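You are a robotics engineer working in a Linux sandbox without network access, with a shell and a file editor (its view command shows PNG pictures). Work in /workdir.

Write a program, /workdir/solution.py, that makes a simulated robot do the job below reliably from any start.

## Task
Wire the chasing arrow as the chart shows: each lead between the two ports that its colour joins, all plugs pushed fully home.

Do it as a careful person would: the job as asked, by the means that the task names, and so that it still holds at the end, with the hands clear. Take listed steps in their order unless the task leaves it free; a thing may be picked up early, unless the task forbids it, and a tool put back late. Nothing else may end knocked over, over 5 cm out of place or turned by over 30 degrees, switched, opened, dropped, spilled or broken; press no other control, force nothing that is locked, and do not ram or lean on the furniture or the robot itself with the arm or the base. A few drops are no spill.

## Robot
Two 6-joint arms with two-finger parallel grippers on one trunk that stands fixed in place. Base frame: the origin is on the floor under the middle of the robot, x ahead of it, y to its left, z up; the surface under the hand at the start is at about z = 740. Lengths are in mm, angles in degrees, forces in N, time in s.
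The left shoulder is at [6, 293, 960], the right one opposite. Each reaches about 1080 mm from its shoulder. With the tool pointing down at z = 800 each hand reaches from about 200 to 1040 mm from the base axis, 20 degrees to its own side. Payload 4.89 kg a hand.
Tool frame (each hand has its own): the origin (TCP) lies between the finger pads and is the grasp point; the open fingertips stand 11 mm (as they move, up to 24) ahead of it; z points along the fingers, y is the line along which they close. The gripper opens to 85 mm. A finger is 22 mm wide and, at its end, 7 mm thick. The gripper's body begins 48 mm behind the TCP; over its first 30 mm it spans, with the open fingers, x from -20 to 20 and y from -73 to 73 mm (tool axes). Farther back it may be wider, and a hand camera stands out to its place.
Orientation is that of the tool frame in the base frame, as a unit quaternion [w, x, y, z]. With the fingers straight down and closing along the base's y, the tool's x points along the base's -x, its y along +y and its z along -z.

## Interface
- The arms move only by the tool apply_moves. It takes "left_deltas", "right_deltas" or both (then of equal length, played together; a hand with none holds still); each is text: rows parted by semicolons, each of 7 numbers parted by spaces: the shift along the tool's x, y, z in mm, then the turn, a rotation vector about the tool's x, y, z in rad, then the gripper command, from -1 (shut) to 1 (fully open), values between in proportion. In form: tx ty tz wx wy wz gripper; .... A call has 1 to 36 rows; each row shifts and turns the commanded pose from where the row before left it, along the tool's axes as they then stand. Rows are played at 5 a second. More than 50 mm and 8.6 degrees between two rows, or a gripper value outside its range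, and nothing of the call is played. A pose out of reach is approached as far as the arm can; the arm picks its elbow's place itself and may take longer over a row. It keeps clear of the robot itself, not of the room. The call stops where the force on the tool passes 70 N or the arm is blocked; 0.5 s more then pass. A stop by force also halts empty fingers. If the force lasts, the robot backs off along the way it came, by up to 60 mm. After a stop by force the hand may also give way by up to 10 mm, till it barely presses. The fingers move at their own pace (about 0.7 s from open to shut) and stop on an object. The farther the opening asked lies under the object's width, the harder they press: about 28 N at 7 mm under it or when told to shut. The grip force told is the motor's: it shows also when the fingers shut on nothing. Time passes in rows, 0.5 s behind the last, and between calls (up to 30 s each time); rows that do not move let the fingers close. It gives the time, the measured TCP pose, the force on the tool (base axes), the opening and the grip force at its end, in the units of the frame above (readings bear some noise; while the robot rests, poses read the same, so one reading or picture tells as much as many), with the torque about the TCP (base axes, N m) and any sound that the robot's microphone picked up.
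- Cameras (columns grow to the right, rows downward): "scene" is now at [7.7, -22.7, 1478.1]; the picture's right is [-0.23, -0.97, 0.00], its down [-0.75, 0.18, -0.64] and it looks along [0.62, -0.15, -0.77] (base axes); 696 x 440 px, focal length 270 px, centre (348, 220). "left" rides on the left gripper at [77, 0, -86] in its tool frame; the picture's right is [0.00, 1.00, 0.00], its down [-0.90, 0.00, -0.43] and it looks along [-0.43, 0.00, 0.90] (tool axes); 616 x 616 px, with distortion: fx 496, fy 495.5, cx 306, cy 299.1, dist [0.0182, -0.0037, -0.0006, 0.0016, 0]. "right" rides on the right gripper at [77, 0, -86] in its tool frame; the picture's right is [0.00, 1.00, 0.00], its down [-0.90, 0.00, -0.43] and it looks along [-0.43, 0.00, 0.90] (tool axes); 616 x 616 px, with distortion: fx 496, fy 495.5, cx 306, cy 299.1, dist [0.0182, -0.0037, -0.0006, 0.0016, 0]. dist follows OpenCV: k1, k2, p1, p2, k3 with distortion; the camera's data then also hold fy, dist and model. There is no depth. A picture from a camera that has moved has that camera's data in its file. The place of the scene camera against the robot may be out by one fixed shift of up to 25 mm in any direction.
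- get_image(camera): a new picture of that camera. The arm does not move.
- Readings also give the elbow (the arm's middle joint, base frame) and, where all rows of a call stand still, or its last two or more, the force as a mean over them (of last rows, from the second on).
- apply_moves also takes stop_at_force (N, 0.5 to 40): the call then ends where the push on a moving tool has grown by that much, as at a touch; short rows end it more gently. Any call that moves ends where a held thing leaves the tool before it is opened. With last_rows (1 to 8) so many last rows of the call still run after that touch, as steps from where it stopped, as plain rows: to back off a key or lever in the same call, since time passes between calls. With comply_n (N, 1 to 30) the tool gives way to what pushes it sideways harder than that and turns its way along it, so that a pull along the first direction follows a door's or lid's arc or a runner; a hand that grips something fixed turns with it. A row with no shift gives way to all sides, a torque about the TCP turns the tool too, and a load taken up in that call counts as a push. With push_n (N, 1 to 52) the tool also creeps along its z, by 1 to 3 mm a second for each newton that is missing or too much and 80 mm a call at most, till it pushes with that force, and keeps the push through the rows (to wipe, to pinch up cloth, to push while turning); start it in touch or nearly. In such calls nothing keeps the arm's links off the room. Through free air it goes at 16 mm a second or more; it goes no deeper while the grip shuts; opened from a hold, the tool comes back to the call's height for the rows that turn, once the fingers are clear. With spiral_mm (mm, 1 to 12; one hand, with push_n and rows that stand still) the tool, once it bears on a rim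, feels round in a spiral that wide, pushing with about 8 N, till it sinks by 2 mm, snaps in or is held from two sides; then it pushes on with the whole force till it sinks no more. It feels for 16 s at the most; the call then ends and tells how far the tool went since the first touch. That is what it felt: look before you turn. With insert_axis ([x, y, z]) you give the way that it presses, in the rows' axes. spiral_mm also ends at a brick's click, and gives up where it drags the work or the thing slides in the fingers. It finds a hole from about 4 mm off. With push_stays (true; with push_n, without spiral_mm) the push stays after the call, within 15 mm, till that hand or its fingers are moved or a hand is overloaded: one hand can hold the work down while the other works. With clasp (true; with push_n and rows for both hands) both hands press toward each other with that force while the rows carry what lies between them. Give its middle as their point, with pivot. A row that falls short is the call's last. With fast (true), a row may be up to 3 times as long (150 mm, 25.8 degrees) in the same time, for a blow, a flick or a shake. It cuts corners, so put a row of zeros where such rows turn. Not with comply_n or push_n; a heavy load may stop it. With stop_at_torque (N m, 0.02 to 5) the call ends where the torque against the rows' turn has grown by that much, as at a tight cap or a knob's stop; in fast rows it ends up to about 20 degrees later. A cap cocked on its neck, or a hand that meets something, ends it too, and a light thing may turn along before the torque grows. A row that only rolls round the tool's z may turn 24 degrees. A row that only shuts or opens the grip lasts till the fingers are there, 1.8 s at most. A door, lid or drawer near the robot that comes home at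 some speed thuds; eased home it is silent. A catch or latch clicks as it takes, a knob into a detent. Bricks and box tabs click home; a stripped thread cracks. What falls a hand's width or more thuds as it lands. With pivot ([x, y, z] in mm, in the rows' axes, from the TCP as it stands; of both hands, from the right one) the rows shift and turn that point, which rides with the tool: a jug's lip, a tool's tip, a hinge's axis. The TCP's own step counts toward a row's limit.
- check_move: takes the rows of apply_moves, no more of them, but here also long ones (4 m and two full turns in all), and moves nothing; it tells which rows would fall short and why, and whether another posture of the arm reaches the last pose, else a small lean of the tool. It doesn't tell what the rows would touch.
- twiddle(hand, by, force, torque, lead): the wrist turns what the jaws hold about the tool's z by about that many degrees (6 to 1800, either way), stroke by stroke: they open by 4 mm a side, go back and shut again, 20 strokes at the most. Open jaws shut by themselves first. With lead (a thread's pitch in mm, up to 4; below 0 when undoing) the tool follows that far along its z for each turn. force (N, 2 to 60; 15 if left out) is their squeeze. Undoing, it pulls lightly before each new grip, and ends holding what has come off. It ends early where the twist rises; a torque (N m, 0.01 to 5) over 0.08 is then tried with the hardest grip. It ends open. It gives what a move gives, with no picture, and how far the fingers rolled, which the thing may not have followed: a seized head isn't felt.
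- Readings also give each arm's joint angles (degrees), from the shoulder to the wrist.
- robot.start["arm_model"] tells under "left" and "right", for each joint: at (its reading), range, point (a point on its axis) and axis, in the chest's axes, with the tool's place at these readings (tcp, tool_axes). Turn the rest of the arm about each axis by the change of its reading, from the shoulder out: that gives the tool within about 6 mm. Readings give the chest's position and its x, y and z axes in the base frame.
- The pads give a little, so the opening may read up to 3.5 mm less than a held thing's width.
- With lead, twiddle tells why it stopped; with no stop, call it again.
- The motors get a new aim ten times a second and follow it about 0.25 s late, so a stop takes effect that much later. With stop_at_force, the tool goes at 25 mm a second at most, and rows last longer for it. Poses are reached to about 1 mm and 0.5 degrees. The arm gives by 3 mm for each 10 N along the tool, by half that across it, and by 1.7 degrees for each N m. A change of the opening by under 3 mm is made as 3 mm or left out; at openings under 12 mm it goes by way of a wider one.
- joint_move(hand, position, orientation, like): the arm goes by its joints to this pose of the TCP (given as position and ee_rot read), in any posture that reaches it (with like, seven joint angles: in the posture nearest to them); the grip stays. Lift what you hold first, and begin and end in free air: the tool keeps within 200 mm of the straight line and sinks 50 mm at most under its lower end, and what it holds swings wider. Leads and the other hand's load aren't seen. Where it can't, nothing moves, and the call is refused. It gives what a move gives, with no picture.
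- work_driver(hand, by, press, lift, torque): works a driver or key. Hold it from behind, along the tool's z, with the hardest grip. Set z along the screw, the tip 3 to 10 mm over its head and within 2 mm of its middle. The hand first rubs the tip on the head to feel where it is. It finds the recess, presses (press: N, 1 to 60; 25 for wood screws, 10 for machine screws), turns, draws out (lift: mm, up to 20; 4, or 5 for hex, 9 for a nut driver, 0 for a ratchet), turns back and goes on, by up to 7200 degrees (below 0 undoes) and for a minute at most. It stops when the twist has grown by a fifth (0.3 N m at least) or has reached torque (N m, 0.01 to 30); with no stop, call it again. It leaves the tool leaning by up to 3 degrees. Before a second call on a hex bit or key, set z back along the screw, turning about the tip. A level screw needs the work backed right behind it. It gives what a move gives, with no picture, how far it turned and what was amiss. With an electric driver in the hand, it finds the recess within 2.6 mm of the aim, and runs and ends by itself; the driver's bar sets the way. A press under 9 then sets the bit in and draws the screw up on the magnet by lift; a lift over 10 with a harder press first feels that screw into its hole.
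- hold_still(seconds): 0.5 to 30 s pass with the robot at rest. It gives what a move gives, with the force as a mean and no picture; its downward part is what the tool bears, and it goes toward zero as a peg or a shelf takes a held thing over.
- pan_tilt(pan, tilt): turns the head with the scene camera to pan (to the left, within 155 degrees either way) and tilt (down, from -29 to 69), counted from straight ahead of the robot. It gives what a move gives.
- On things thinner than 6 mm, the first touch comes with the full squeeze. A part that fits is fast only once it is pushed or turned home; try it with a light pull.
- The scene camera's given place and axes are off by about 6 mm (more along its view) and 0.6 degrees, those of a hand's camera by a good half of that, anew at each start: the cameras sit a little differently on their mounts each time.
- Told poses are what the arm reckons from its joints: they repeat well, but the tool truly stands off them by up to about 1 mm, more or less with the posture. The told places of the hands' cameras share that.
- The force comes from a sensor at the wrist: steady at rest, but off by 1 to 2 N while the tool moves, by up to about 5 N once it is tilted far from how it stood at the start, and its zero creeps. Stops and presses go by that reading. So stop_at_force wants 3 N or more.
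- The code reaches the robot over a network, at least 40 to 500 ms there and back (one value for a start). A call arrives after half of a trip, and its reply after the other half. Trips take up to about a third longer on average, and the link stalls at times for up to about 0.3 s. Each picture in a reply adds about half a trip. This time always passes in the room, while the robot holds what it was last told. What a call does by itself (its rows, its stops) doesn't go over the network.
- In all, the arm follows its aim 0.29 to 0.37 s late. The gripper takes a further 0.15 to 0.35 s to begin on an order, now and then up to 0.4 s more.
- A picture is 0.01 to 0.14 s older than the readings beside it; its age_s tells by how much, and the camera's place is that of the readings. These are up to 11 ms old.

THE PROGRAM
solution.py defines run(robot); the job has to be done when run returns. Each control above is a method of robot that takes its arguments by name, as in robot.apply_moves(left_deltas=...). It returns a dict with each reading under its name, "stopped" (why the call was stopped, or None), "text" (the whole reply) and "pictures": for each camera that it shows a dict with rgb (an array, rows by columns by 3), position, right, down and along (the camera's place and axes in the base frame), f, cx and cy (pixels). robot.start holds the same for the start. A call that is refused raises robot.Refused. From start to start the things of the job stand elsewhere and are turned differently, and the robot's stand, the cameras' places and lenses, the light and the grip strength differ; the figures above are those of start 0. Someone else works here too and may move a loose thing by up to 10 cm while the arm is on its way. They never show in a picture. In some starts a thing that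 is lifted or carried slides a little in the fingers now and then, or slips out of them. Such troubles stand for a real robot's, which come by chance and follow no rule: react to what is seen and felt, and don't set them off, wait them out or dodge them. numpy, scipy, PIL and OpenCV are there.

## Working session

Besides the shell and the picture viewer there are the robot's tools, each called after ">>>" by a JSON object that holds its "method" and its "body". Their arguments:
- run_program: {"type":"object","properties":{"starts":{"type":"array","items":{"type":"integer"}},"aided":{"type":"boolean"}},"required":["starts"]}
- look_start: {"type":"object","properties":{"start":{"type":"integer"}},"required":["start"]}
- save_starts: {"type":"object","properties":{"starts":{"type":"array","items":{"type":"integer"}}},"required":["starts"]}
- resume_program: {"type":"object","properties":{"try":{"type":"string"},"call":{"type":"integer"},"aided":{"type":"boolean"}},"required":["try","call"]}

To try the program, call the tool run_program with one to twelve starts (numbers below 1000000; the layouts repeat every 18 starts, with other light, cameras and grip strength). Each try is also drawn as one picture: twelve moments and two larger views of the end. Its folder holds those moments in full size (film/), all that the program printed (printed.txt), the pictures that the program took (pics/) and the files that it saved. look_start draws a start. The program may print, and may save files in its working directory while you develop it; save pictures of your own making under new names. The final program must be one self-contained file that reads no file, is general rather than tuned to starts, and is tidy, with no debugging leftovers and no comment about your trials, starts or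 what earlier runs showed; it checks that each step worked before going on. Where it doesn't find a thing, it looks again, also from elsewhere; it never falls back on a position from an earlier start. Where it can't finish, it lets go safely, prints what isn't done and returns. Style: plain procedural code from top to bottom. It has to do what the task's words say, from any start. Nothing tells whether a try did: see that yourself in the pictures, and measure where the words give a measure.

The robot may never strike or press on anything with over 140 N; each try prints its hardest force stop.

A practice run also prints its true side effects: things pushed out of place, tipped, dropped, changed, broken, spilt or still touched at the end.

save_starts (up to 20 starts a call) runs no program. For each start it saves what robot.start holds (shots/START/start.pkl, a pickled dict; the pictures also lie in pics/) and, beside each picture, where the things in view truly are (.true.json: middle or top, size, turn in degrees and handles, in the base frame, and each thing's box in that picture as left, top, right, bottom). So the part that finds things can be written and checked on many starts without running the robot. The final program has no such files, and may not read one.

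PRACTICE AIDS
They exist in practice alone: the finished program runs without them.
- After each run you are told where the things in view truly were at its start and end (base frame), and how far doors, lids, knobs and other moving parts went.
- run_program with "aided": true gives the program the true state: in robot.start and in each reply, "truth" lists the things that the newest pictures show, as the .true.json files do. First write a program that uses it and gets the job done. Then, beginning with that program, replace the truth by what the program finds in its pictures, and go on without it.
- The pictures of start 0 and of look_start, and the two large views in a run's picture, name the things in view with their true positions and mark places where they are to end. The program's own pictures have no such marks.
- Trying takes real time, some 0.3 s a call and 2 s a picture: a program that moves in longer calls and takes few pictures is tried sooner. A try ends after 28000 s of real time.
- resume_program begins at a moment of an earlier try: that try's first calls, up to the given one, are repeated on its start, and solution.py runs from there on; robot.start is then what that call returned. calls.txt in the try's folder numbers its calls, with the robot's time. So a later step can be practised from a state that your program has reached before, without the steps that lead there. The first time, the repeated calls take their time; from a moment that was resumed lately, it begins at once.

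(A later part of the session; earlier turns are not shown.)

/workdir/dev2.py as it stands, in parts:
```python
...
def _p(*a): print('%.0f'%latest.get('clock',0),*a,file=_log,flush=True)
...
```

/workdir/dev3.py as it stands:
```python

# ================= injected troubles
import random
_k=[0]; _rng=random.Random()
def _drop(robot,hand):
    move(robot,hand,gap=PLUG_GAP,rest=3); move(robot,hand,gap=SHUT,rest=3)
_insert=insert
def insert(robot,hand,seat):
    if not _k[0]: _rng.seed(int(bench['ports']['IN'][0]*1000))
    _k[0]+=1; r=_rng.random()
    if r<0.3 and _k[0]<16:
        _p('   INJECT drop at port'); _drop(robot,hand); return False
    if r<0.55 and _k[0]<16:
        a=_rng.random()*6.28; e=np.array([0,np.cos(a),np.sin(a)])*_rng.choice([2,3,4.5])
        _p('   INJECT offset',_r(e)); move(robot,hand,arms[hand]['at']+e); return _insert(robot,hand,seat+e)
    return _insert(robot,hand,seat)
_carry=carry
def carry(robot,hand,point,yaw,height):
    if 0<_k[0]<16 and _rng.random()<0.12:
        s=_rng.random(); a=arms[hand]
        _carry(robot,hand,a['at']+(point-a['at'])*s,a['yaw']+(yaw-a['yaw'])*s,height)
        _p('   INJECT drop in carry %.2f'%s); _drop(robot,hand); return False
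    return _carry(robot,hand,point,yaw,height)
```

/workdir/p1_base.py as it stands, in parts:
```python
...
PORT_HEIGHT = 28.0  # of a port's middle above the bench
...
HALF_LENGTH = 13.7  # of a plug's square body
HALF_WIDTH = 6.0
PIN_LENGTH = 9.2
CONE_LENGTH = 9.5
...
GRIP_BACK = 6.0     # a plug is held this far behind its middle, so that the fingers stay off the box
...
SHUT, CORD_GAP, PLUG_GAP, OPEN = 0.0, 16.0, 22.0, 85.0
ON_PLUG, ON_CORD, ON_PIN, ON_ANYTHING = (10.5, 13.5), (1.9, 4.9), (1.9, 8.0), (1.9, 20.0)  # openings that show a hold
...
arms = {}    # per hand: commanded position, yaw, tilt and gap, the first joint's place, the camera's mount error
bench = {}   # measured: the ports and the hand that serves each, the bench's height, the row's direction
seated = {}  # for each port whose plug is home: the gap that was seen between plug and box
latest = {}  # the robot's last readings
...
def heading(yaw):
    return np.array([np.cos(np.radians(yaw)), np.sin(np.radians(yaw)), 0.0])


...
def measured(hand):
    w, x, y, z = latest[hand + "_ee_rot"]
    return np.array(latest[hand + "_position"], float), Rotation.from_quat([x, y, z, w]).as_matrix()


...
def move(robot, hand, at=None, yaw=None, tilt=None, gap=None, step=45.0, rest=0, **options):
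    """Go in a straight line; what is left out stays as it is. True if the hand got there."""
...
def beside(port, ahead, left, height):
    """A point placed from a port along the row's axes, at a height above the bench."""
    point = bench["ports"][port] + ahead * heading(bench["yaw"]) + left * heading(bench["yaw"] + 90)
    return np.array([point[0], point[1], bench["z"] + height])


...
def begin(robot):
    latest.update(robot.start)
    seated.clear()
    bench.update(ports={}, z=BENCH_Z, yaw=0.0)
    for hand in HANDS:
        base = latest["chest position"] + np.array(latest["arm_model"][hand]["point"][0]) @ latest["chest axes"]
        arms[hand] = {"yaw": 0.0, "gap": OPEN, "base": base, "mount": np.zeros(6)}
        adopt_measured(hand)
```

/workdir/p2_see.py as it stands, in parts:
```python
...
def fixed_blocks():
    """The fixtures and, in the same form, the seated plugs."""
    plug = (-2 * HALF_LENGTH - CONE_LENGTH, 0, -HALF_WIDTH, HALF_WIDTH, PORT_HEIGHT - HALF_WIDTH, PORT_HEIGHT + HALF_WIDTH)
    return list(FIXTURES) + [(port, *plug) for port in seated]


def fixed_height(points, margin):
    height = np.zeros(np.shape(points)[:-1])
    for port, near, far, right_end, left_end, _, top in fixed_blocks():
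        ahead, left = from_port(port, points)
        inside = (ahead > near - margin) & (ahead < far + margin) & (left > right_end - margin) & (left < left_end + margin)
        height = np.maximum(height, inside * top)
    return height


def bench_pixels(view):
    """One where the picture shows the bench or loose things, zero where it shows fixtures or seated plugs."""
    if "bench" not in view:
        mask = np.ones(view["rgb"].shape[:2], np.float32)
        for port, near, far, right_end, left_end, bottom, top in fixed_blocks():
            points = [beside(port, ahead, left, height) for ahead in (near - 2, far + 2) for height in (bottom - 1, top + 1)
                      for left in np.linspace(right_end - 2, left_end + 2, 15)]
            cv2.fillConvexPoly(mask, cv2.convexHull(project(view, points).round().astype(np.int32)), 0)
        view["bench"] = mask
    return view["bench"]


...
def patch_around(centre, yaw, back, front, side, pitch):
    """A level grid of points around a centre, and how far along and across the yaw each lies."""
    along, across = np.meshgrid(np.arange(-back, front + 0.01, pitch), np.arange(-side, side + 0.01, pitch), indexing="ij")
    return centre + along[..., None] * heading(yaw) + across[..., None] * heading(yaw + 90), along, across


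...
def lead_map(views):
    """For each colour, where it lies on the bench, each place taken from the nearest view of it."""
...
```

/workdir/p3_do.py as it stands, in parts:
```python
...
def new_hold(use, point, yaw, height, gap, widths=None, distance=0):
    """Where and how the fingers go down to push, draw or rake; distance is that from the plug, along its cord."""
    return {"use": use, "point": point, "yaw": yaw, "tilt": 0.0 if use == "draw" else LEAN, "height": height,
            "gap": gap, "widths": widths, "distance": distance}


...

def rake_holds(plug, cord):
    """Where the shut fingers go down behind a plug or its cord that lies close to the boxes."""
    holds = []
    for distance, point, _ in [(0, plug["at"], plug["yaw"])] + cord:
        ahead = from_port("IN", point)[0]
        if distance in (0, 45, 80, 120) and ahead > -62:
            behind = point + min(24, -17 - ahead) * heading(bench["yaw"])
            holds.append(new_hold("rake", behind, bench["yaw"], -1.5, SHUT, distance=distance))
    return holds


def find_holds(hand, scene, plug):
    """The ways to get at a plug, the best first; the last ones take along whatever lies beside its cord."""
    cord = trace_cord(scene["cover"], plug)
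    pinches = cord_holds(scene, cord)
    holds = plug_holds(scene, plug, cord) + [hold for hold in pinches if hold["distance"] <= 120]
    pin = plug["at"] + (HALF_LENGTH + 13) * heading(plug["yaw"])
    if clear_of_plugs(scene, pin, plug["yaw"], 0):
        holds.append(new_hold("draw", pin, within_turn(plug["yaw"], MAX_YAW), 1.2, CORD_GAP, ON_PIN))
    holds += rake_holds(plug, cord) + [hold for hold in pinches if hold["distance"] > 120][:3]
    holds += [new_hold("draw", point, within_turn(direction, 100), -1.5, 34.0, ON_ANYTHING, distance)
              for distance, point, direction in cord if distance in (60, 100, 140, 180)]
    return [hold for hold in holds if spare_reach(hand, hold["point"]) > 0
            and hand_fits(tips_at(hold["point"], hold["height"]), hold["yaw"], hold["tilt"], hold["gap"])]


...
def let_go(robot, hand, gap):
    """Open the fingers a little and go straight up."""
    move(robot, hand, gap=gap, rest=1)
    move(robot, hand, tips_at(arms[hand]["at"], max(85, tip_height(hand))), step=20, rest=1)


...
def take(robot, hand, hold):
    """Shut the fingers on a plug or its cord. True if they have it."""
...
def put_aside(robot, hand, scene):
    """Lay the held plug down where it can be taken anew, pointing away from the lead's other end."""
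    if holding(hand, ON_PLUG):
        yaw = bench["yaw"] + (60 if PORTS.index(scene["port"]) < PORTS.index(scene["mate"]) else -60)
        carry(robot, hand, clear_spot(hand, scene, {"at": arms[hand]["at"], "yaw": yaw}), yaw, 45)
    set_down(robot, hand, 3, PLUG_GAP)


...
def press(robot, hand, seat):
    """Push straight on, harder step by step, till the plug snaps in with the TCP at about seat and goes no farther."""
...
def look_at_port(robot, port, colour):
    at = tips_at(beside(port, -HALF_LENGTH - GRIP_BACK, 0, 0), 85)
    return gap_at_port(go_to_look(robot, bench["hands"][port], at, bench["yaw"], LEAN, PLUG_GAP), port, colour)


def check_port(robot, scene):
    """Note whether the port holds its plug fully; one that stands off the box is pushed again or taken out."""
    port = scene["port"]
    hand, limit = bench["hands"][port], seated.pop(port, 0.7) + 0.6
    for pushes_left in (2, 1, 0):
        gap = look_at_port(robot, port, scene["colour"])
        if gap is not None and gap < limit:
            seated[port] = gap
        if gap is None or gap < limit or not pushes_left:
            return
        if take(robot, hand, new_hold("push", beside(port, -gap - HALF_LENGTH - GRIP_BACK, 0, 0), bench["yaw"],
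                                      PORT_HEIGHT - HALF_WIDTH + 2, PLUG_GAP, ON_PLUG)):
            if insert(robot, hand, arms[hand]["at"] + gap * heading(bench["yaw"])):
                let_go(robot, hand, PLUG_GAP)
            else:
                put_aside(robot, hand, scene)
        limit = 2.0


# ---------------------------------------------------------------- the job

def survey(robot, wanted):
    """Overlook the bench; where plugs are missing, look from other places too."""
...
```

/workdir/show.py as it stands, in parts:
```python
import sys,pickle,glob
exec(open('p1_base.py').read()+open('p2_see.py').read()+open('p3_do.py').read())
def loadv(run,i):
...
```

```bash
cd /workdir && python3 - <<'EOF'
s=open('p3_do.py').read()
def rep(a,b,n=1):
    global s
    assert s.count(a)==n,(a,s.count(a))
    s=s.replace(a,b)
rep('''def rake_holds(plug, cord):
    """Where the shut fingers go down behind a plug or its cord that lies close to the boxes."""''','''def rake_holds(plug, cord, nearest, farthest):
    """Where the shut fingers go down behind a plug or its cord that lies so close to the boxes."""''')
rep('''and ahead > -62:''','''and nearest <= -ahead < farthest:''')
rep('''rake_holds(plug, cord) + [hold''','''rake_holds(plug, cord, 33, 62) + [hold''')
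rep('''if distance in (60, 100, 140, 180)]
''','''if distance in (60, 100, 140, 180)]
    holds += rake_holds(plug, cord, -20, 33)  # no room behind it: the fingers stand on it
''')
rep('''    """The ways to get at a plug, the best first; the last ones take along whatever lies beside its cord."""''','''    """The ways to get at a plug, the best first; the wide pinches take along whatever lies beside its cord."""''')
a=s.index('def check_port'); b=s.index('# ---------------------------------------------------------------- the job')
s=s[:a]+'''def check_port(robot, scene):
    """Note whether the port holds its plug fully; one that stands off the box is pushed again, or else taken out."""
    port, forward = scene["port"], heading(bench["yaw"])
    hand, limit = bench["hands"][port], seated.pop(port, 0.7) + 0.6
    for attempt in range(4):
        gap = look_at_port(robot, port, scene["colour"])
        if gap is None:
            return
        if gap < limit:
            seated[port] = gap
            return
        point = beside(port, -gap - HALF_LENGTH - GRIP_BACK, 0, 0)
        if take(robot, hand, new_hold("push", point, bench["yaw"], PORT_HEIGHT - HALF_WIDTH + 2, PLUG_GAP, ON_PLUG)):
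            if attempt == 0 and gap < 2.5 and press(robot, hand, arms[hand]["at"] + gap * forward):
                let_go(robot, hand, PLUG_GAP)
                limit = 1.6
            else:
                move(robot, hand, arms[hand]["at"] - (PIN_LENGTH + 8) * forward, step=3)
                put_aside(robot, hand, scene)


'''+s[b:]
open('p3_do.py','w').write(s)
EOF
sed -n '/^def press/,/^def look_at_port/p' p3_do.py
```

```text
def press(robot, hand, seat):
    """Push straight on, harder step by step, till the plug snaps in with the TCP at about seat and goes no farther."""
    arm, forward = arms[hand], heading(bench["yaw"])
    latest["heard"], unloaded = None, latest[hand + "_force"] @ forward
    for beyond in (-5, 3, 4.5, 6, 7.5, 9, 10.5):
        advance = (seat - arm["at"]) @ forward + beyond
        if advance > 0:
            free = move(robot, hand, arm["at"] + advance * forward, step=1, rest=1, stop_at_force=13 if beyond < 0 else 26)
            if not free or unloaded - latest[hand + "_force"] @ forward > (19 if latest["heard"] else 26):
                break
    home = "snap" in str(latest["heard"]) or (measured(hand)[0] - seat) @ forward > -0.8
    move(robot, hand, measured(hand)[0] + 0.4 * forward)
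    return home and holding(hand, ON_PLUG)


def insert(robot, hand, seat):
    """Push the held plug home; where the pin misses the port, feel round for it. Else draw back."""
    forward = heading(bench["yaw"])
    before = seat - (PIN_LENGTH + 5) * forward
    if press(robot, hand, seat):
        return True
    if move(robot, hand, before, step=3) and holding(hand, ON_PLUG):
        latest.update(robot.apply_moves(**{hand + "_deltas": as_text([[0.0] * 6 + [-1.0]] * 3)}, push_n=10, spiral_mm=6,
                                        insert_axis=(arms[hand]["axes"].T @ forward).tolist()))
        adopt_measured(hand)
        if press(robot, hand, seat):
            return True
        move(robot, hand, before, step=3)
    return False


def plug_in(robot, hand, scene):
    """Carry the held plug to its port and push it home, or else set it down again."""
    arm, port, forward = arms[hand], scene["port"], heading(bench["yaw"])
    drop = tip_height(hand) + FINGERTIP - HALF_WIDTH  # of the plug's middle below the TCP
    seat = bench["ports"][port] - (HALF_LENGTH + GRIP_BACK) * forward + drop * UP
    before = seat - (PIN_LENGTH + 5) * forward
    if (carry(robot, hand, beside(port, -55, 0, 0), bench["yaw"], 45) and holding(hand, ON_PLUG)
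            and (not scene["wary"] or sits_well(robot, hand, scene["colour"], drop))
            and move(robot, hand, [before[0], before[1], arm["at"][2]], stop_at_force=5)
            and move(robot, hand, before, stop_at_force=5, rest=1) and insert(robot, hand, seat)):
        let_go(robot, hand, PLUG_GAP)
    else:
        put_aside(robot, hand, scene)


def look_at_port(robot, port, colour):
```

```bash
cd /workdir && python3 - <<'EOF'
s=open('p3_do.py').read()
def rep(a,b,n=1):
    global s
    assert s.count(a)==n,(a,s.count(a))
    s=s.replace(a,b)
rep('''            if attempt == 0 and gap < 2.5 and press(robot, hand, arms[hand]["at"] + gap * forward):
                let_go''','''            if attempt == 0 and gap < 2.5:
                press(robot, hand, arms[hand]["at"] + gap * forward)
                let_go''')
open('p3_do.py','w').write(s)
s=open('dev3.py').read()
rep('''    return _insert(robot,hand,seat)
''','''    if r<0.8 and _k[0]<16:
        short=_rng.choice([1.5,2.5,4,6]); _p('   INJECT short',short)
        move(robot,hand,seat-short*heading(bench['yaw']),step=1,rest=2,stop_at_force=20); move(robot,hand,measured(hand)[0]); return True
    return _insert(robot,hand,seat)
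''')
rep('r<0.3 and','r<0.15 and'); rep('r<0.55 and','r<0.45 and'); rep('<0.12:','<0.06:')
open('dev3.py','w').write(s)
EOF
cat p1_base.py p2_see.py p3_do.py dev2.py dev3.py > solution.py && python3 -c "import solution"; rm -f log.txt
```

```text
(no output)
```

>>> {"method": "run_program", "body": {"starts": [101,102,108,109,110,111,112,113], "aided": true}}

```text
start 101: the program ran to its end; ended at 1371 s after 737 calls; force stops 0; side effects: none; picture: runs/026_start101/film.png
truly, at the start (base frame, mm): yellow lead middle [462.0, -13.0, 742.0]; yellow plug middle [446.0, 243.0, 746.0], turned 4.0 degrees; yellow plug middle [478.0, -269.0, 746.0], turned -177.0 degrees; blue lead middle [652.0, -54.0, 743.0]; blue plug middle [633.0, 201.0, 746.0], turned 0.0 degrees; blue plug middle [667.0, -308.0, 746.0], turned 179.0 degrees; red lead middle [546.0, -112.0, 742.0]; red plug middle [534.0, 143.0, 746.0], turned 3.0 degrees; red plug middle [559.0, -368.0, 746.0], turned -178.0 degrees; green lead middle [655.0, -140.0, 742.0]; green plug middle [704.0, 106.0, 746.0], turned -23.0 degrees; green plug middle [652.0, -395.0, 746.0], turned -180.0 degrees; black lead middle [534.0, 323.0, 742.0]; black plug middle [633.0, 345.0, 746.0], turned -104.0 degrees; black plug middle [612.0, 258.0, 746.0], turned -104.0 degrees; wiring chart middle [889.0, 150.0, 873.0], turned -90.0 degrees
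truly, at the end (base frame, mm): yellow lead middle [620.0, -136.0, 759.0]; yellow plug middle [701.0, 64.0, 768.0], turned -90.0 degrees; yellow plug middle [701.0, -335.0, 768.0], turned -91.0 degrees; blue lead middle [583.0, -131.0, 750.0]; blue plug middle [701.0, -8.0, 768.0], turned -90.0 degrees; blue plug middle [701.0, -275.0, 768.0], turned -90.0 degrees; red lead middle [589.0, -57.0, 753.0]; red plug middle [701.0, 100.0, 767.0], turned -90.0 degrees; red plug middle [701.0, -215.0, 768.0], turned -90.0 degrees; green lead middle [586.0, -29.0, 751.0]; green plug middle [701.0, 28.0, 768.0], turned -90.0 degrees; green plug middle [701.0, -155.0, 768.0], turned -90.0 degrees; black lead middle [615.0, 225.0, 753.0]; black plug middle [701.0, 295.0, 768.0], turned -90.0 degrees; black plug middle [701.0, 155.0, 767.0], turned -90.0 degrees
All ten plugs are home, as the chart shows.
end 1371.2 calls 737 10

start 102: the program ran to its end; ended at 1185 s after 680 calls; force stops 0; side effects: none; picture: runs/026_start102/film.png
truly, at the start (base frame, mm): yellow lead middle [469.0, -59.0, 742.0]; yellow plug middle [436.0, 195.0, 746.0], turned 8.0 degrees; yellow plug middle [502.0, -313.0, 746.0], turned -173.0 degrees; blue lead middle [561.0, -159.0, 742.0]; blue plug middle [569.0, 97.0, 746.0], turned -1.0 degrees; blue plug middle [555.0, -415.0, 746.0], turned 178.0 degrees; red lead middle [695.0, -56.0, 742.0]; red plug middle [672.0, 199.0, 746.0], turned 6.0 degrees; red plug middle [719.0, -311.0, 746.0], turned -175.0 degrees; green lead middle [724.0, -207.0, 742.0]; green plug middle [699.0, 48.0, 746.0], turned 5.0 degrees; green plug middle [747.0, -462.0, 746.0], turned -175.0 degrees; black lead middle [571.0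, 275.0, 742.0]; black plug middle [643.0, 347.0, 746.0], turned -71.0 degrees; black plug middle [672.0, 262.0, 746.0], turned -71.0 degrees; wiring chart middle [950.0, 150.0, 873.0], turned -90.0 degrees
truly, at the end (base frame, mm): yellow lead middle [670.0, -136.0, 760.0]; yellow plug middle [751.0, 64.0, 768.0], turned -90.0 degrees; yellow plug middle [751.0, -335.0, 768.0], turned -90.0 degrees; blue lead middle [631.0, -140.0, 751.0]; blue plug middle [751.0, -8.0, 768.0], turned -90.0 degrees; blue plug middle [751.0, -275.0, 768.0], turned -90.0 degrees; red lead middle [641.0, -59.0, 750.0]; red plug middle [751.0, 100.0, 768.0], turned -90.0 degrees; red plug middle [751.0, -215.0, 768.0], turned -90.0 degrees; green lead middle [631.0, -66.0, 750.0]; green plug middle [751.0, 28.0, 768.0], turned -90.0 degrees; green plug middle [751.0, -155.0, 768.0], turned -90.0 degrees; black lead middle [665.0, 225.0, 754.0]; black plug middle [751.0, 295.0, 768.0], turned -90.0 degrees
All ten plugs are home, as the chart shows.
end 1185.2 calls 680 10

start 108: the program ran to its end; ended at 1091 s after 609 calls; force stops 0; side effects: none; picture: runs/026_start108/film.png
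truly, at the start (base frame, mm): yellow lead middle [474.0, -157.0, 742.0]; yellow plug middle [446.0, 97.0, 746.0], turned 7.0 degrees; yellow plug middle [503.0, -412.0, 746.0], turned -174.0 degrees; blue lead middle [567.0, -188.0, 742.0]; blue plug middle [531.0, 66.0, 746.0], turned 9.0 degrees; blue plug middle [604.0, -441.0, 746.0], turned -172.0 degrees; red lead middle [638.0, -259.0, 742.0]; red plug middle [627.0, -3.0, 746.0], turned 3.0 degrees; red plug middle [651.0, -515.0, 746.0], turned -178.0 degrees; green lead middle [711.0, -305.0, 742.0]; green plug middle [677.0, -51.0, 746.0], turned 7.0 degrees; green plug middle [744.0, -559.0, 746.0], turned -172.0 degrees; black lead middle [546.0, 118.0, 742.0]; black plug middle [611.0, 181.0, 746.0], turned -62.0 degrees; black plug middle [653.0, 101.0, 746.0], turned -62.0 degrees
truly, at the end (base frame, mm): yellow lead middle [670.0, -285.0, 760.0]; yellow plug middle [751.0, -86.0, 768.0], turned -90.0 degrees; yellow plug middle [751.0, -484.0, 768.0], turned -91.0 degrees; blue lead middle [631.0, -291.0, 752.0]; blue plug middle [751.0, -158.0, 768.0], turned -90.0 degrees; blue plug middle [751.0, -425.0, 768.0], turned -90.0 degrees; red lead middle [641.0, -203.0, 751.0]; red plug middle [751.0, -50.0, 768.0], turned -90.0 degrees; red plug middle [751.0, -364.0, 769.0], turned -91.0 degrees; green lead middle [622.0, -210.0, 751.0]; green plug middle [751.0, -122.0, 767.0], turned -90.0 degrees; green plug middle [751.0, -305.0, 768.0], turned -90.0 degrees; black lead middle [667.0, 89.0, 756.0]; black plug middle [751.0, 5.0, 768.0], turned -90.0 degrees
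All ten plugs are home, as the chart shows.
end 1091.4 calls 609 10

start 109: the program ran to its end; ended at 1408 s after 721 calls; force stops 0; side effects: none; picture: runs/026_start109/film.png
truly, at the start (base frame, mm): yellow lead middle [473.0, -105.0, 742.0]; yellow plug middle [429.0, 147.0, 746.0], turned 10.0 degrees; yellow plug middle [518.0, -357.0, 746.0], turned -170.0 degrees; blue lead middle [568.0, -219.0, 742.0]; blue plug middle [570.0, 38.0, 746.0], turned 0.0 degrees; blue plug middle [567.0, -475.0, 746.0], turned 179.0 degrees; red lead middle [733.0, -106.0, 743.0]; red plug middle [707.0, 145.0, 746.0], turned 3.0 degrees; red plug middle [701.0, -345.0, 747.0], turned 148.0 degrees; green lead middle [724.0, -244.0, 742.0]; green plug middle [684.0, 7.0, 746.0], turned 6.0 degrees; green plug middle [751.0, -495.0, 746.0], turned 171.0 degrees; black lead middle [515.0, 203.0, 742.0]; black plug middle [615.0, 217.0, 746.0], turned -108.0 degrees; black plug middle [587.0, 131.0, 746.0], turned -108.0 degrees
truly, at the end (base frame, mm): yellow lead middle [671.0, -186.0, 759.0]; yellow plug middle [751.0, 14.0, 769.0], turned -90.0 degrees; yellow plug middle [751.0, -385.0, 768.0], turned -90.0 degrees; blue lead middle [631.0, -191.0, 752.0]; blue plug middle [751.0, -58.0, 768.0], turned -90.0 degrees; blue plug middle [751.0, -325.0, 768.0], turned -90.0 degrees; red lead middle [643.0, -119.0, 751.0]; red plug middle [751.0, 50.0, 768.0], turned -89.0 degrees; red plug middle [751.0, -265.0, 768.0], turned -90.0 degrees; green lead middle [659.0, -114.0, 751.0]; green plug middle [751.0, -22.0, 768.0], turned -90.0 degrees; green plug middle [751.0, -205.0, 768.0], turned -90.0 degrees; black lead middle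 [665.0, 178.0, 754.0]; black plug middle [751.0, 245.0, 769.0], turned -90.0 degrees
All ten plugs are home, as the chart shows.
end 1407.6 calls 721 10

start 110: the program ran to its end; ended at 797 s after 480 calls; force stops 0; side effects: none; picture: runs/026_start110/film.png
truly, at the start (base frame, mm): yellow lead middle [439.0, -181.0, 742.0]; yellow plug middle [505.0, 63.0, 746.0], turned -6.0 degrees; yellow plug middle [388.0, -429.0, 746.0], turned 166.0 degrees; blue lead middle [474.0, -270.0, 743.0]; blue plug middle [434.0, -19.0, 746.0], turned 20.0 degrees; blue plug middle [483.0, -526.0, 746.0], turned -178.0 degrees; red lead middle [565.0, -259.0, 742.0]; red plug middle [541.0, -3.0, 746.0], turned 6.0 degrees; red plug middle [590.0, -514.0, 746.0], turned -175.0 degrees; green lead middle [625.0, -283.0, 742.0]; green plug middle [624.0, -27.0, 746.0], turned 0.0 degrees; green plug middle [625.0, -539.0, 746.0], turned -180.0 degrees; black lead middle [499.0, 130.0, 742.0]; black plug middle [577.0, 187.0, 746.0], turned -75.0 degrees; black plug middle [601.0, 100.0, 746.0], turned -75.0 degrees; wiring chart middle [889.0, 0.0, 873.0], turned -90.0 degrees
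truly, at the end (base frame, mm): yellow lead middle [620.0, -286.0, 758.0]; yellow plug middle [701.0, -86.0, 768.0], turned -89.0 degrees; yellow plug middle [701.0, -485.0, 767.0], turned -90.0 degrees; blue lead middle [581.0, -295.0, 750.0]; blue plug middle [701.0, -158.0, 767.0], turned -91.0 degrees; blue plug middle [701.0, -425.0, 768.0], turned -90.0 degrees; red lead middle [590.0, -208.0, 752.0]; red plug middle [701.0, -50.0, 768.0], turned -90.0 degrees; red plug middle [701.0, -365.0, 768.0], turned -90.0 degrees; green lead middle [573.0, -209.0, 749.0]; green plug middle [701.0, -122.0, 768.0], turned -90.0 degrees; green plug middle [701.0, -305.0, 768.0], turned -90.0 degrees; black lead middle [615.0, 83.0, 754.0]; black plug middle [701.0, 145.0, 768.0], turned -90.0 degrees
All ten plugs are home, as the chart shows.
end 796.9 calls 480 10

start 111: the program ran to its end; ended at 1262 s after 706 calls; force stops 0; side effects: none; picture: runs/026_start111/film.png
truly, at the start (base frame, mm): yellow lead middle [517.0, -113.0, 742.0]; yellow plug middle [535.0, 143.0, 746.0], turned -4.0 degrees; yellow plug middle [500.0, -368.0, 746.0], turned 176.0 degrees; blue lead middle [630.0, -225.0, 743.0]; blue plug middle [579.0, 26.0, 746.0], turned 13.0 degrees; blue plug middle [676.0, -477.0, 746.0], turned -170.0 degrees; red lead middle [610.0, 33.0, 742.0]; red plug middle [611.0, 288.0, 746.0], turned -2.0 degrees; red plug middle [603.0, -223.0, 746.0], turned 178.0 degrees; green lead middle [655.0, -37.0, 742.0]; green plug middle [630.0, 217.0, 746.0], turned 3.0 degrees; green plug middle [695.0, -291.0, 746.0], turned -170.0 degrees; black lead middle [623.0, 308.0, 742.0]; black plug middle [706.0, 367.0, 746.0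], turned -81.0 degrees; black plug middle [720.0, 278.0, 746.0], turned -81.0 degrees; wiring chart middle [939.0, 150.0, 873.0], turned -90.0 degrees
truly, at the end (base frame, mm): yellow lead middle [670.0, -134.0, 760.0]; yellow plug middle [751.0, 64.0, 768.0], turned -90.0 degrees; yellow plug middle [751.0, -335.0, 768.0], turned -90.0 degrees; blue lead middle [635.0, -154.0, 750.0]; blue plug middle [751.0, -8.0, 768.0], turned -90.0 degrees; blue plug middle [751.0, -275.0, 768.0], turned -90.0 degrees; red lead middle [649.0, -39.0, 751.0]; red plug middle [751.0, 100.0, 768.0], turned -89.0 degrees; red plug middle [751.0, -215.0, 768.0], turned -91.0 degrees; green lead middle [623.0, -80.0, 751.0]; green plug middle [751.0, 28.0, 768.0], turned -90.0 degrees; green plug middle [751.0, -155.0, 768.0], turned -90.0 degrees; black lead middle [665.0, 225.0, 755.0]; black plug middle [751.0, 295.0, 768.0], turned -90.0 degrees; black plug middle [751.0, 155.0, 768.0], turned -90.0 degrees
All ten plugs are home, as the chart shows.
end 1261.9 calls 706 10

start 112: the program ran to its end; ended at 1106 s after 628 calls; force stops 0; side effects: none; picture: runs/026_start112/film.png
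truly, at the start (base frame, mm): yellow lead middle [523.0, -64.0, 742.0]; yellow plug middle [533.0, 192.0, 746.0], turned -2.0 degrees; yellow plug middle [513.0, -320.0, 746.0], turned 178.0 degrees; blue lead middle [630.0, -72.0, 742.0]; blue plug middle [617.0, 184.0, 746.0], turned 4.0 degrees; blue plug middle [644.0, -328.0, 746.0], turned -177.0 degrees; red lead middle [656.0, 26.0, 743.0]; red plug middle [654.0, 282.0, 747.0], turned 1.0 degrees; red plug middle [659.0, -230.0, 746.0], turned -180.0 degrees; green lead middle [717.0, -85.0, 742.0]; green plug middle [719.0, 172.0, 746.0], turned -1.0 degrees; green plug middle [715.0, -341.0, 746.0], turned 179.0 degrees; black lead middle [607.0, 267.0, 742.0]; black plug middle [668.0, 347.0, 746.0], turned -63.0 degrees; black plug middle [709.0, 267.0, 746.0], turned -63.0 degrees; wiring chart middle [989.0, 150.0, 873.0], turned -90.0 degrees
truly, at the end (base frame, mm): yellow lead middle [720.0, -135.0, 760.0]; yellow plug middle [801.0, 64.0, 768.0], turned -89.0 degrees; yellow plug middle [801.0, -335.0, 768.0], turned -90.0 degrees; blue lead middle [681.0, -143.0, 752.0]; blue plug middle [801.0, -8.0, 768.0], turned -90.0 degrees; blue plug middle [801.0, -275.0, 768.0], turned -90.0 degrees; red lead middle [690.0, -52.0, 751.0]; red plug middle [801.0, 100.0, 769.0], turned -91.0 degrees; red plug middle [801.0, -215.0, 768.0], turned -90.0 degrees; green lead middle [673.0, -63.0, 751.0]; green plug middle [801.0, 28.0, 768.0], turned -90.0 degrees; green plug middle [801.0, -155.0, 768.0], turned -90.0 degrees; black lead middle [715.0, 225.0, 753.0]; black plug middle [801.0, 295.0, 768.0], turned -90.0 degrees; black plug middle [801.0, 155.0, 767.0], turned -90.0 degrees
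All ten plugs are home, as the chart shows.
end 1105.6 calls 628 10

start 113: the program ran to its end; ended at 1467 s after 634 calls; force stops 0; side effects: none; picture: runs/026_start113/film.png
truly, at the start (base frame, mm): yellow lead middle [588.0, 35.0, 742.0]; yellow plug middle [613.0, 290.0, 746.0], turned -5.0 degrees; yellow plug middle [563.0, -220.0, 746.0], turned 174.0 degrees; blue lead middle [636.0, -42.0, 742.0]; blue plug middle [668.0, 212.0, 746.0], turned -6.0 degrees; blue plug middle [606.0, -297.0, 746.0], turned 173.0 degrees; red lead middle [803.0, 16.0, 743.0]; red plug middle [845.0, 255.0, 746.0], turned 11.0 degrees; red plug middle [731.0, -219.0, 746.0], turned -175.0 degrees; green lead middle [791.0, -83.0, 742.0]; green plug middle [783.0, 173.0, 746.0], turned 0.0 degrees; green plug middle [805.0, -339.0, 746.0], turned -177.0 degrees; black lead middle [629.0, 338.0, 742.0]; black plug middle [719.0, 353.0, 746.0], turned -97.0 degrees; black plug middle [708.0, 264.0, 746.0], turned -97.0 degrees
truly, at the end (base frame, mm): yellow lead middle [770.0, -85.0, 760.0]; yellow plug middle [851.0, 114.0, 768.0], turned -90.0 degrees; yellow plug middle [851.0, -285.0, 768.0], turned -90.0 degrees; blue lead middle [731.0, -97.0, 751.0]; blue plug middle [851.0, 42.0, 768.0], turned -90.0 degrees; blue plug middle [851.0, -225.0, 768.0], turned -90.0 degrees; red lead middle [741.0, -7.0, 752.0]; red plug middle [851.0, 150.0, 768.0], turned -90.0 degrees; red plug middle [851.0, -165.0, 768.0], turned -90.0 degrees; green lead middle [729.0, -19.0, 749.0]; green plug middle [851.0, 78.0, 768.0], turned -90.0 degrees; green plug middle [851.0, -105.0, 768.0], turned -90.0 degrees; black lead middle [767.0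, 288.0, 754.0]
All ten plugs are home, as the chart shows.
end 1466.3 calls 634 10
```

```bash
cd /workdir && for r in runs/026_*; do echo $r; grep -v "survey\|clear_spot\|sits_well.*True\|read_chart" $r/log.txt | awk '/INJECT short/{n=7} n>0{print; n--}' | grep "INJECT short\|look_at_port\| press \|heard pop" | sed -E 's/#[0-9]+ v?[0-9]* ?//; s/ port \[.*//; s/look_at_port/L/; s/STOP: None \| heard pop.*/pop/; s/ F \[.*//' | cut -d' ' -f2- | tr -s ' ' | tr '\n' ';' | sed 's/; INJECT/\n INJECT/g' | cut -c1-210 | head -4; echo; done 2>&1 | head -60; python3 rep.py '026_*' | grep -i "start\|rake\|False tip\|survey [3-9]\|-> \[\]\|^end" | cut -c1-140
```

```text
runs/026_start101
 INJECT short 4;L ('3', 'green') 6.79 true [695.0, 27.0, 767.0] -87.0 94;L ('3', 'green') None true [650.0, -36.0, 746.0] -71.0 88
 INJECT short 4;L ('3', 'green') None true [688.0, 33.0, 746.0] -61.0 90
 INJECT short 6;L ('A', 'green') None true [691.0, -177.0, 746.0] -89.0 90
 INJECT short 2.5;L ('A', 'green') 6.8 true [696.0, -155.0, 766.0] -89.0 94;L ('A', 'green') None true [643.0, -144.0, 746.0] -97.0 90

runs/026_start102
 INJECT short 4;L ('A', 'green') None true [741.0, -159.0, 746.0] -71.0 88
 INJECT short 2.5;L ('A', 'green') 6.9 true [745.0, -157.0, 767.0] -86.0 93;L ('A', 'green') None true [670.0, -238.0, 746.0] -127.0 90
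 INJECT short 6;L ('A', 'green') None true [742.0, -164.0, 747.0] -69.0 85
 INJECT short 2.5;L ('3', 'green') 6.33 true [746.0, 28.0, 766.0] -90.0 94;L ('3', 'green') None true [692.0, 21.0, 746.0] -62.0 90

runs/026_start108
 INJECT short 2.5;L ('A', 'green') 5.52 true [747.0, -305.0, 767.0] -89.0 93;L ('A', 'green') None true [690.0, -245.0, 747.0] -115.0 88
 INJECT short 2.5;L ('3', 'green') 6.36 true [745.0, -120.0, 767.0] -94.0 92;L ('3', 'green') None true [692.0, -114.0, 747.0] -82.0 87
 INJECT short 2.5;L ('3', 'green') 6.61 true [746.0, -121.0, 767.0] -93.0 93;L ('3', 'green') None true [693.0, -154.0, 747.0] -91.0 88;

runs/026_start109
 INJECT short 1.5;L ('B', 'red') 5.04 true [747.0, -265.0, 767.0] -91.0 93;L ('B', 'red') None true [707.0, -170.0, 747.0] -100.0 88
 INJECT short 6;L ('4', 'blue') None true [739.0, -49.0, 748.0] -66.0 80
 INJECT short 1.5;L ('OUT', 'black') 5.57 true [746.0, 246.0, 767.0] -92.0 93;L ('OUT', 'black') None true [680.0, 206.0, 746.0] -84.0 90;

runs/026_start110
 INJECT short 6;L ('B', 'red') None true [686.0, -400.0, 746.0] -112.0 90;L ('B', 'red') None true [686.0, -382.0, 746.0] -100.0 90
 INJECT short 2.5;L ('1', 'red') 5.69 true [696.0, -51.0, 767.0] -87.0 93;L ('1', 'red') None true [636.0, -55.0, 746.0] -45.0 90
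 INJECT short 4;L ('1', 'red') None true [689.0, -46.0, 746.0] -72.0 90;press True snap depth 1.1;L ('1', 'red') -0.25 true [701.0, -50.0, 768.0] -90.0 90
 INJECT short 6;L ('IN', 'black') None true [689.0, 10.0, 746.0] -84.0 90;press True snap depth 0.3;L ('IN', 'black') -0.15 true [701.0, 5.0, 768.0] -90.0 89;

runs/026_start111
 INJECT short 1.5;L ('1', 'red') 5.55 true [746.0, 101.0, 767.0] -93.0 93;L ('1', 'red') None true [715.0, 120.0, 746.0] -67.0 90
 INJECT short 2.5;L ('1', 'red') 5.65 true [746.0, 99.0, 767.0] -87.0 93;L ('1', 'red') None true [694.0, 177.0, 746.0] -39.0 90
 INJECT short 6;L ('2', 'yellow') None true [742.0, 65.0, 746.0] -80.0 90;

runs/026_start112
 INJECT short 4;L ('A', 'green') None true [790.0, -160.0, 746.0] -89.0 90
 INJECT short 4;L ('A', 'green') None true [790.0, -162.0, 746.0] -86.0 90
 INJECT short 4;L ('A', 'green') None true [790.0, -176.0, 746.0] -95.0 90;press True snap depth 0.3
 INJECT short 6;L ('4', 'blue') None true [789.0, 0.0, 746.0] -78.0 90

runs/026_start113
 INJECT short 1.5;L ('1', 'red') 5.73 true [846.0, 150.0, 767.0] -91.0 94;L ('1', 'red') None true [746.0, 161.0, 746.0] -57.0 90
 INJECT short 1.5;L ('B', 'red') 5.48 true [846.0, -164.0, 767.0] -91.0 94;L ('B', 'red') None true [789.0, -72.0, 746.0] -100.0 90
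 INJECT short 6;L ('4', 'blue') None true [842.0, 45.0, 746.0] -87.0 90
 INJECT short 1.5;L ('4', 'blue') 5.99 true [846.0, 42.0, 766.0] -90.0 94;L ('4', 'blue') None true [808.0, -15.0, 746.0] -104.0 90

026_start101 All ten plugs are home, as the chart shows.
end 1371.2 calls 737 10 {'B': 3, 'SQ': 27, 'C': 1} gaps -0.5 0.52
  79 #51 v2 rake left K80 tip 1.9 end u -75
  103 #63 v5 rake left K0 tip 1.7 end u -75
  129 #75 v8 rake right K0 tip 0.4 end u -75
026_start102 All ten plugs are home, as the chart shows.
end 1185.2 calls 680 10 {'SQ': 27, 'B': 2, 'C': 2} gaps -0.52 0.55
  178 #107 v13 rake right K0 tip 1.1 end u -75
026_start108 All ten plugs are home, as the chart shows.
end 1091.4 calls 609 10 {'B': 2, 'SQ': 23, 'C': 1} gaps -0.63 0.88
026_start109 All ten plugs are home, as the chart shows.
end 1407.6 calls 721 10 {'pin': 1, 'SQ': 21, 'B': 7, 'C': 3} gaps -0.68 0.32
  72 #50 v4 survey 5 views, 10/10 plugs, worst 0.93
  93 #61 v9 survey 4 views, 10/10 plugs, worst 0.63
026_start110 All ten plugs are home, as the chart shows.
end 796.9 calls 480 10 {'SQ': 18} gaps -0.6 0.89
026_start111 All ten plugs are home, as the chart shows.
end 1261.9 calls 706 10 {'SQ': 22, 'B': 6, 'C': 5} gaps -0.63 0.75
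026_start112 All ten plugs are home, as the chart shows.
end 1105.6 calls 628 10 {'SQ': 22, 'B': 2, 'C': 3} gaps -0.78 0.26
026_start113 All ten plugs are home, as the chart shows.
end 1466.3 calls 634 10 {'B': 3, 'SQ': 23, 'C': 3} gaps -0.29 0.72
```

```bash
cd /workdir && python3 - <<'EOF'
s=open('p1_base.py').read()
a='''    latest.update(robot.start)
    seated.clear()
'''
assert a in s
s=s.replace(a,'''    for state in (bench, seated, latest):
        state.clear()
    latest.update(robot.start)
''')
open('p1_base.py','w').write(s)
EOF
cat p1_base.py p2_see.py p3_do.py > solution.py && python3 -c "import solution" && wc -l solution.py && awk 'length>122{print FILENAME": "FNR": "length}' solution.py; python3 -m pyflakes solution.py 2>&1 | head; grep -n "open(\|pickle\|truth\|print(" solution.py; sed -n '/^def new_hold/,/^def clear_spot/p;/^def reach_down/,/^def carry/p;/^def check_port/,$p' solution.py
```

```text
1072 solution.py
solution.py: 421: 123
solution.py: 429: 124
solution.py: 439: 124
solution.py: 495: 123
solution.py: 891: 123
python3.13: No module named pyflakes
1069:        print("All ten plugs are home, as the chart shows.")
1071:        print(f"Stopped: {reason}. Not wired:", ", ".join(port for port in PORTS if port not in seated))
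def new_hold(use, point, yaw, height, gap, widths=None, distance=0):
    """Where and how the fingers go down to push, draw or rake; distance is that from the plug, along its cord."""
    return {"use": use, "point": point, "yaw": yaw, "tilt": 0.0 if use == "draw" else LEAN, "height": height,
            "gap": gap, "widths": widths, "distance": distance}


def plug_holds(scene, plug, cord):
    """Holds on the plug itself; over cords that lie beside it, the fingers stay higher."""
    holds, yaw = [], within_turn(plug["yaw"], MAX_YAW)
    for ahead in () if plug["covered"] else (-GRIP_BACK, 6, 15):
        point = plug["at"] + ahead * heading(plug["yaw"])
        if clear_of_plugs(scene, point, yaw, PLUG_GAP):
            free = all(clear_of_cords(scene, centre, yaw, PLUG_GAP, 10) for centre in (point, plug["at"]))
            tilted = scene["wary"] and any(on_a_plug(scene, place) for distance, place, _ in cord if distance < 80)
            if ahead < 0 and free and not tilted and abs(plug["yaw"]) <= MAX_YAW:
                holds.append(new_hold("push", point, yaw, 2.2, PLUG_GAP, ON_PLUG))
            holds.append(new_hold("draw", point, yaw, 1.2 if free else 5.5, PLUG_GAP, ON_PLUG))
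    return holds


def cord_holds(scene, cord):
    """Pinches on the cord, where nothing else lies beside it."""
    holds, last = [], 20
    for distance, point, direction in cord:
        yaw = within_turn(direction, 100)
        if (distance >= last + 25 and on_map(scene["cover"][scene["colour"]], point[None])[0] > 0.4
                and clear_of_cords(scene, point, yaw, CORD_GAP, 7) and clear_of_plugs(scene, point, yaw, CORD_GAP)
                and hand_fits(tips_at(point, 0), yaw, 0, CORD_GAP)):
            holds.append(new_hold("draw", point, yaw, -1.5, CORD_GAP, ON_CORD, distance))
            last = distance
    return holds


def rake_holds(plug, cord, nearest, farthest):
    """Where the shut fingers go down behind a plug or its cord that lies so close to the boxes."""
    holds = []
    for distance, point, _ in [(0, plug["at"], plug["yaw"])] + cord:
        ahead = from_port("IN", point)[0]
        if distance in (0, 45, 80, 120) and nearest <= -ahead < farthest:
            behind = point + min(24, -17 - ahead) * heading(bench["yaw"])
            holds.append(new_hold("rake", behind, bench["yaw"], -1.5, SHUT, distance=distance))
    return holds


def find_holds(hand, scene, plug):
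    """The ways to get at a plug, the best first; the wide pinches take along whatever lies beside its cord."""
    cord = trace_cord(scene["cover"], plug)
    pinches = cord_holds(scene, cord)
    holds = plug_holds(scene, plug, cord) + [hold for hold in pinches if hold["distance"] <= 120]
    pin = plug["at"] + (HALF_LENGTH + 13) * heading(plug["yaw"])
    if clear_of_plugs(scene, pin, plug["yaw"], 0):
        holds.append(new_hold("draw", pin, within_turn(plug["yaw"], MAX_YAW), 1.2, CORD_GAP, ON_PIN))
    holds += rake_holds(plug, cord, 33, 62) + [hold for hold in pinches if hold["distance"] > 120][:3]
    holds += [new_hold("draw", point, within_turn(direction, 100), -1.5, 34.0, ON_ANYTHING, distance)
              for distance, point, direction in cord if distance in (60, 100, 140, 180)]
    holds += rake_holds(plug, cord, -20, 33)  # no room behind it: the fingers stand on it
    return [hold for hold in holds if spare_reach(hand, hold["point"]) > 0
            and hand_fits(tips_at(hold["point"], hold["height"]), hold["yaw"], hold["tilt"], hold["gap"])]


def clear_spot(hand, scene, plug):
def reach_down(robot, hand, hold):
    """Bring the fingers down to a hold. True if nothing stopped them on the way."""
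    move(robot, hand, gap=hold["gap"])
    make_room(robot, hand, hold["point"])
    if move(robot, hand, tips_at(hold["point"], 80), hold["yaw"], hold["tilt"]):
        lower(robot, hand, hold["height"])
    return tip_height(hand) < max(hold["height"], 0) + 2.8


def take(robot, hand, hold):
    """Shut the fingers on a plug or its cord. True if they have it."""
    if reach_down(robot, hand, hold):
        move(robot, hand, gap=SHUT, rest=2)
        if holding(hand, hold["widths"]):
            return True
    let_go(robot, hand, hold["gap"])
    return False


def rake(robot, hand, hold):
    """Drag the shut fingers back from the boxes; where they stand on the lead, they bear on it lightly."""
    arm = arms[hand]
    if not reach_down(robot, hand, hold) and tip_height(hand) < 2 * HALF_WIDTH + 4:
        move(robot, hand, arm["at"] - 1.5 * UP)
    if tip_height(hand) < 2 * HALF_WIDTH + 4:
        back = from_port("IN", arm["at"])[0] + 75
        move(robot, hand, arm["at"] - back * heading(bench["yaw"]), step=5, stop_at_force=6)
    let_go(robot, hand, SHUT)


def carry(robot, hand, point, yaw, height):
def check_port(robot, scene):
    """Note whether the port holds its plug fully; one that stands off the box is pushed again, or else taken out."""
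    port, forward = scene["port"], heading(bench["yaw"])
    hand, limit = bench["hands"][port], seated.pop(port, 0.7) + 0.6
    for attempt in range(4):
        gap = look_at_port(robot, port, scene["colour"])
        if gap is None:
            return
        if gap < limit:
            seated[port] = gap
            return
        point = beside(port, -gap - HALF_LENGTH - GRIP_BACK, 0, 0)
        if take(robot, hand, new_hold("push", point, bench["yaw"], PORT_HEIGHT - HALF_WIDTH + 2, PLUG_GAP, ON_PLUG)):
            if attempt == 0 and gap < 2.5:
                press(robot, hand, arms[hand]["at"] + gap * forward)
                let_go(robot, hand, PLUG_GAP)
                limit = 1.6
            else:
                move(robot, hand, arms[hand]["at"] - (PIN_LENGTH + 8) * forward, step=3)
                put_aside(robot, hand, scene)


# ---------------------------------------------------------------- the job

def survey(robot, wanted):
    """Overlook the bench; where plugs are missing, look from other places too."""
    colours = [colour for colour in COLOURS if wanted[colour]]
    to_lookouts(robot)
    views = [snap(robot, hand) for hand in HANDS]
    sightings = [plug for view in views for plug in plugs_in(view, colours)]
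    for port, ahead, left, height in (("1", -90, 0, 260), ("B", -90, 0, 260), ("D", -70, -110, 260), ("OUT", -70, 0, 260),
                                      ("IN", -270, 0, 380), ("C", -270, 0, 380)):
        if len(best_plugs(sightings, wanted)) == sum(wanted.values()):
            break
        views.append(go_to_look(robot, bench["hands"][port], beside(port, ahead, left, height), bench["yaw"], -5))
        sightings += plugs_in(views[-1], colours)
    to_lookouts(robot)
    return views, best_plugs(sightings, wanted)


def look_closely(robot, hand, plug):
    """A picture from over the plug, or as near as the boxes allow, and the plug as it shows there (or None)."""
    at, yaw = tips_at(plug["at"] - GRIP_BACK * heading(plug["yaw"]), 85), within_turn(plug["yaw"], MAX_YAW)
    while not hand_fits(at - 5 * UP, yaw, 0, OPEN):
        at = at - 10 * heading(bench["yaw"])
    view = go_to_look(robot, hand, at, yaw, 0)
    seen = [other for other in plugs_in(view, [plug["colour"]]) if np.linalg.norm(other["at"] - plug["at"]) < 20]
    return view, max(seen, key=lambda other: other["match"], default=None)


def port_for(plug, plugs, ports):
    """The free port of the lead's two that this plug is to go to."""
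    free = [port for port in ports if port not in seated]
    mates = [other for other in plugs if other is not plug and other["colour"] == plug["colour"]]
    if len(free) == 2 and mates:
        return free[0] if plug["at"][1] > mates[0]["at"][1] else free[1]
    return min(free, key=lambda port: np.linalg.norm(bench["ports"][port] - plug["at"]))


def setbacks(scene, plug):
    """How often two attempts have left the plug lying where it is."""
    return sum(np.linalg.norm(place - plug["at"]) < 15 for place in scene["tried"]) // 2


def handle_plug(robot, scene, views, plug):
    """One attempt at a plug: bring it into its port, or else to a place from which it can be."""
    hand, choice = bench["hands"][scene["port"]], setbacks(scene, plug)
    if spare_reach(hand, plug["at"]) < min(8, spare_reach(other_hand(hand), plug["at"])):
        hand = other_hand(hand)
    scene["tried"].append(plug["at"])
    view, plug = look_closely(robot, hand, plug)
    scene.update(cover=lead_map(views + [view]), wary=len(scene["tried"]) % 5 > 0)
    holds = find_holds(hand, scene, plug) if plug else []
    if not holds:
        return
    hold = holds[choice % len(holds)]
    if hold["use"] == "rake":
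        rake(robot, hand, hold)
    elif take(robot, hand, hold):
        if hold["use"] == "push" and hand == bench["hands"][scene["port"]]:
            plug_in(robot, hand, scene)
            check_port(robot, scene)
        else:
            draw_clear(robot, hand, scene, plug, hold)


def wire(robot, chart):
    """Plug by plug, those nearest to the boxes first, before other cords come to lie over them."""
    # For each port: its lead, the places at which its plug was tried for, and later what lies around that plug.
    scenes = {port: {"port": port, "mate": mate, "colour": colour, "tried": []}
              for colour, ports in chart.items() for port, mate in (ports, ports[::-1])}
    empty_looks = 0
    for _ in range(90):
        wanted = {colour: sum(port not in seated for port in ports) for colour, ports in chart.items()}
        views, plugs = survey(robot, wanted)
        for plug in plugs:
            plug["scene"] = scenes[port_for(plug, plugs, chart[plug["colour"]])]
        if plugs:
            plug = max(plugs, key=lambda plug: from_port("IN", plug["at"])[0] - 60 * setbacks(plug["scene"], plug)
                       - 1000 * (plug["colour"] == "black"))
            plug["scene"]["others"] = [other for other in plugs if other is not plug]
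            handle_plug(robot, plug["scene"], views, plug)
        if not plugs or len(seated) == len(PORTS):
            cover = lead_map(views)
            for port in PORTS:
                check_port(robot, dict(scenes[port], cover=cover, others=[]))
        if len(seated) == len(PORTS):
            return
        empty_looks += not plugs
        if empty_looks == 3:
            raise Unfinished("no loose plug is to be seen")
    raise Unfinished("too many attempts failed")


def withdraw(robot):
    """Put down whatever is held and take both hands away from the work."""
    for hand in HANDS:
        adopt_measured(hand)
        if arms[hand]["gap"] == SHUT:
            set_down(robot, hand, 3, PLUG_GAP)
    if "hands" in bench:
        to_lookouts(robot)


def run(robot):
    begin(robot)
    try:
        find_ports(robot)
        share_ports()
        calibrate(robot, "right")
        lookout(robot, "right")
        calibrate(robot, "left")
        set_row()
        wire(robot, read_chart(robot))
        print("All ten plugs are home, as the chart shows.")
    except (Unfinished, robot.Refused) as reason:
        print(f"Stopped: {reason}. Not wired:", ", ".join(port for port in PORTS if port not in seated))
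    withdraw(robot)
```

```bash
cd /workdir && python3 - <<'EOF'
def edit(name,pairs):
    s=open(name).read()
    for a,b in pairs:
        assert s.count(a)==1,(a,s.count(a))
        s=s.replace(a,b)
    open(name,'w').write(s)
edit('p2_see.py',[
('''    plug = (-2 * HALF_LENGTH - CONE_LENGTH, 0, -HALF_WIDTH, HALF_WIDTH, PORT_HEIGHT - HALF_WIDTH, PORT_HEIGHT + HALF_WIDTH)
''','''    plug = (-2 * HALF_LENGTH - CONE_LENGTH, 0, -HALF_WIDTH, HALF_WIDTH,
            PORT_HEIGHT - HALF_WIDTH, PORT_HEIGHT + HALF_WIDTH)
'''),
('''        inside = (ahead > near - margin) & (ahead < far + margin) & (left > right_end - margin) & (left < left_end + margin)
''','''        inside = (ahead > near - margin) & (ahead < far + margin)
        inside &= (left > right_end - margin) & (left < left_end + margin)
'''),
('''            points = [beside(port, ahead, left, height) for ahead in (near - 2, far + 2) for height in (bottom - 1, top + 1)
                      for left in np.linspace(right_end - 2, left_end + 2, 15)]
''','''            points = [beside(port, ahead, left, height) for ahead in (near - 2, far + 2)
                      for height in (bottom - 1, top + 1) for left in np.linspace(right_end - 2, left_end + 2, 15)]
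'''),
('''    along, across = np.meshgrid(np.arange(-back, front + 0.01, pitch), np.arange(-side, side + 0.01, pitch), indexing="ij")
''','''    along, across = np.meshgrid(np.arange(-back, front + 0.01, pitch), np.arange(-side, side + 0.01, pitch),
                                indexing="ij")
''')])
edit('p3_do.py',[
('''            free = move(robot, hand, arm["at"] + advance * forward, step=1, rest=1, stop_at_force=13 if beyond < 0 else 26)
''','''            limit = 13 if beyond < 0 else 26
            free = move(robot, hand, arm["at"] + advance * forward, step=1, rest=1, stop_at_force=limit)
'''),
('''    scene.update(cover=lead_map(views + [view]), wary=len(scene["tried"]) % 5 > 0)
''','''    scene["cover"] = lead_map(views + [view])
    scene["wary"] = len(scene["tried"]) % 5 > 0  # every fifth attempt, a plug that looks tilted is left to the touch
'''),
('''    """Where the shut fingers go down behind a plug or its cord that lies so close to the boxes."""''',
 '''    """Where the shut fingers go down behind the plug or its cord, at these distances from the boxes' fronts."""'''),
('''    """Plug by plug, those nearest to the boxes first, before other cords come to lie over them."""''',
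 '''    """Plug by plug: those nearest to the boxes first, before other cords come to lie over them, and the power last."""'''),
])
EOF
cat p1_base.py p2_see.py p3_do.py > solution.py && python3 -c "import solution" && awk 'length>122{print FILENAME": "FNR": "length}' solution.py; cp solution.py bak/final_v1.py; rm -rf __pycache__; md5sum solution.py
```

```text
90bc6e1e6fa60d458bcad118e1256311  solution.py
```

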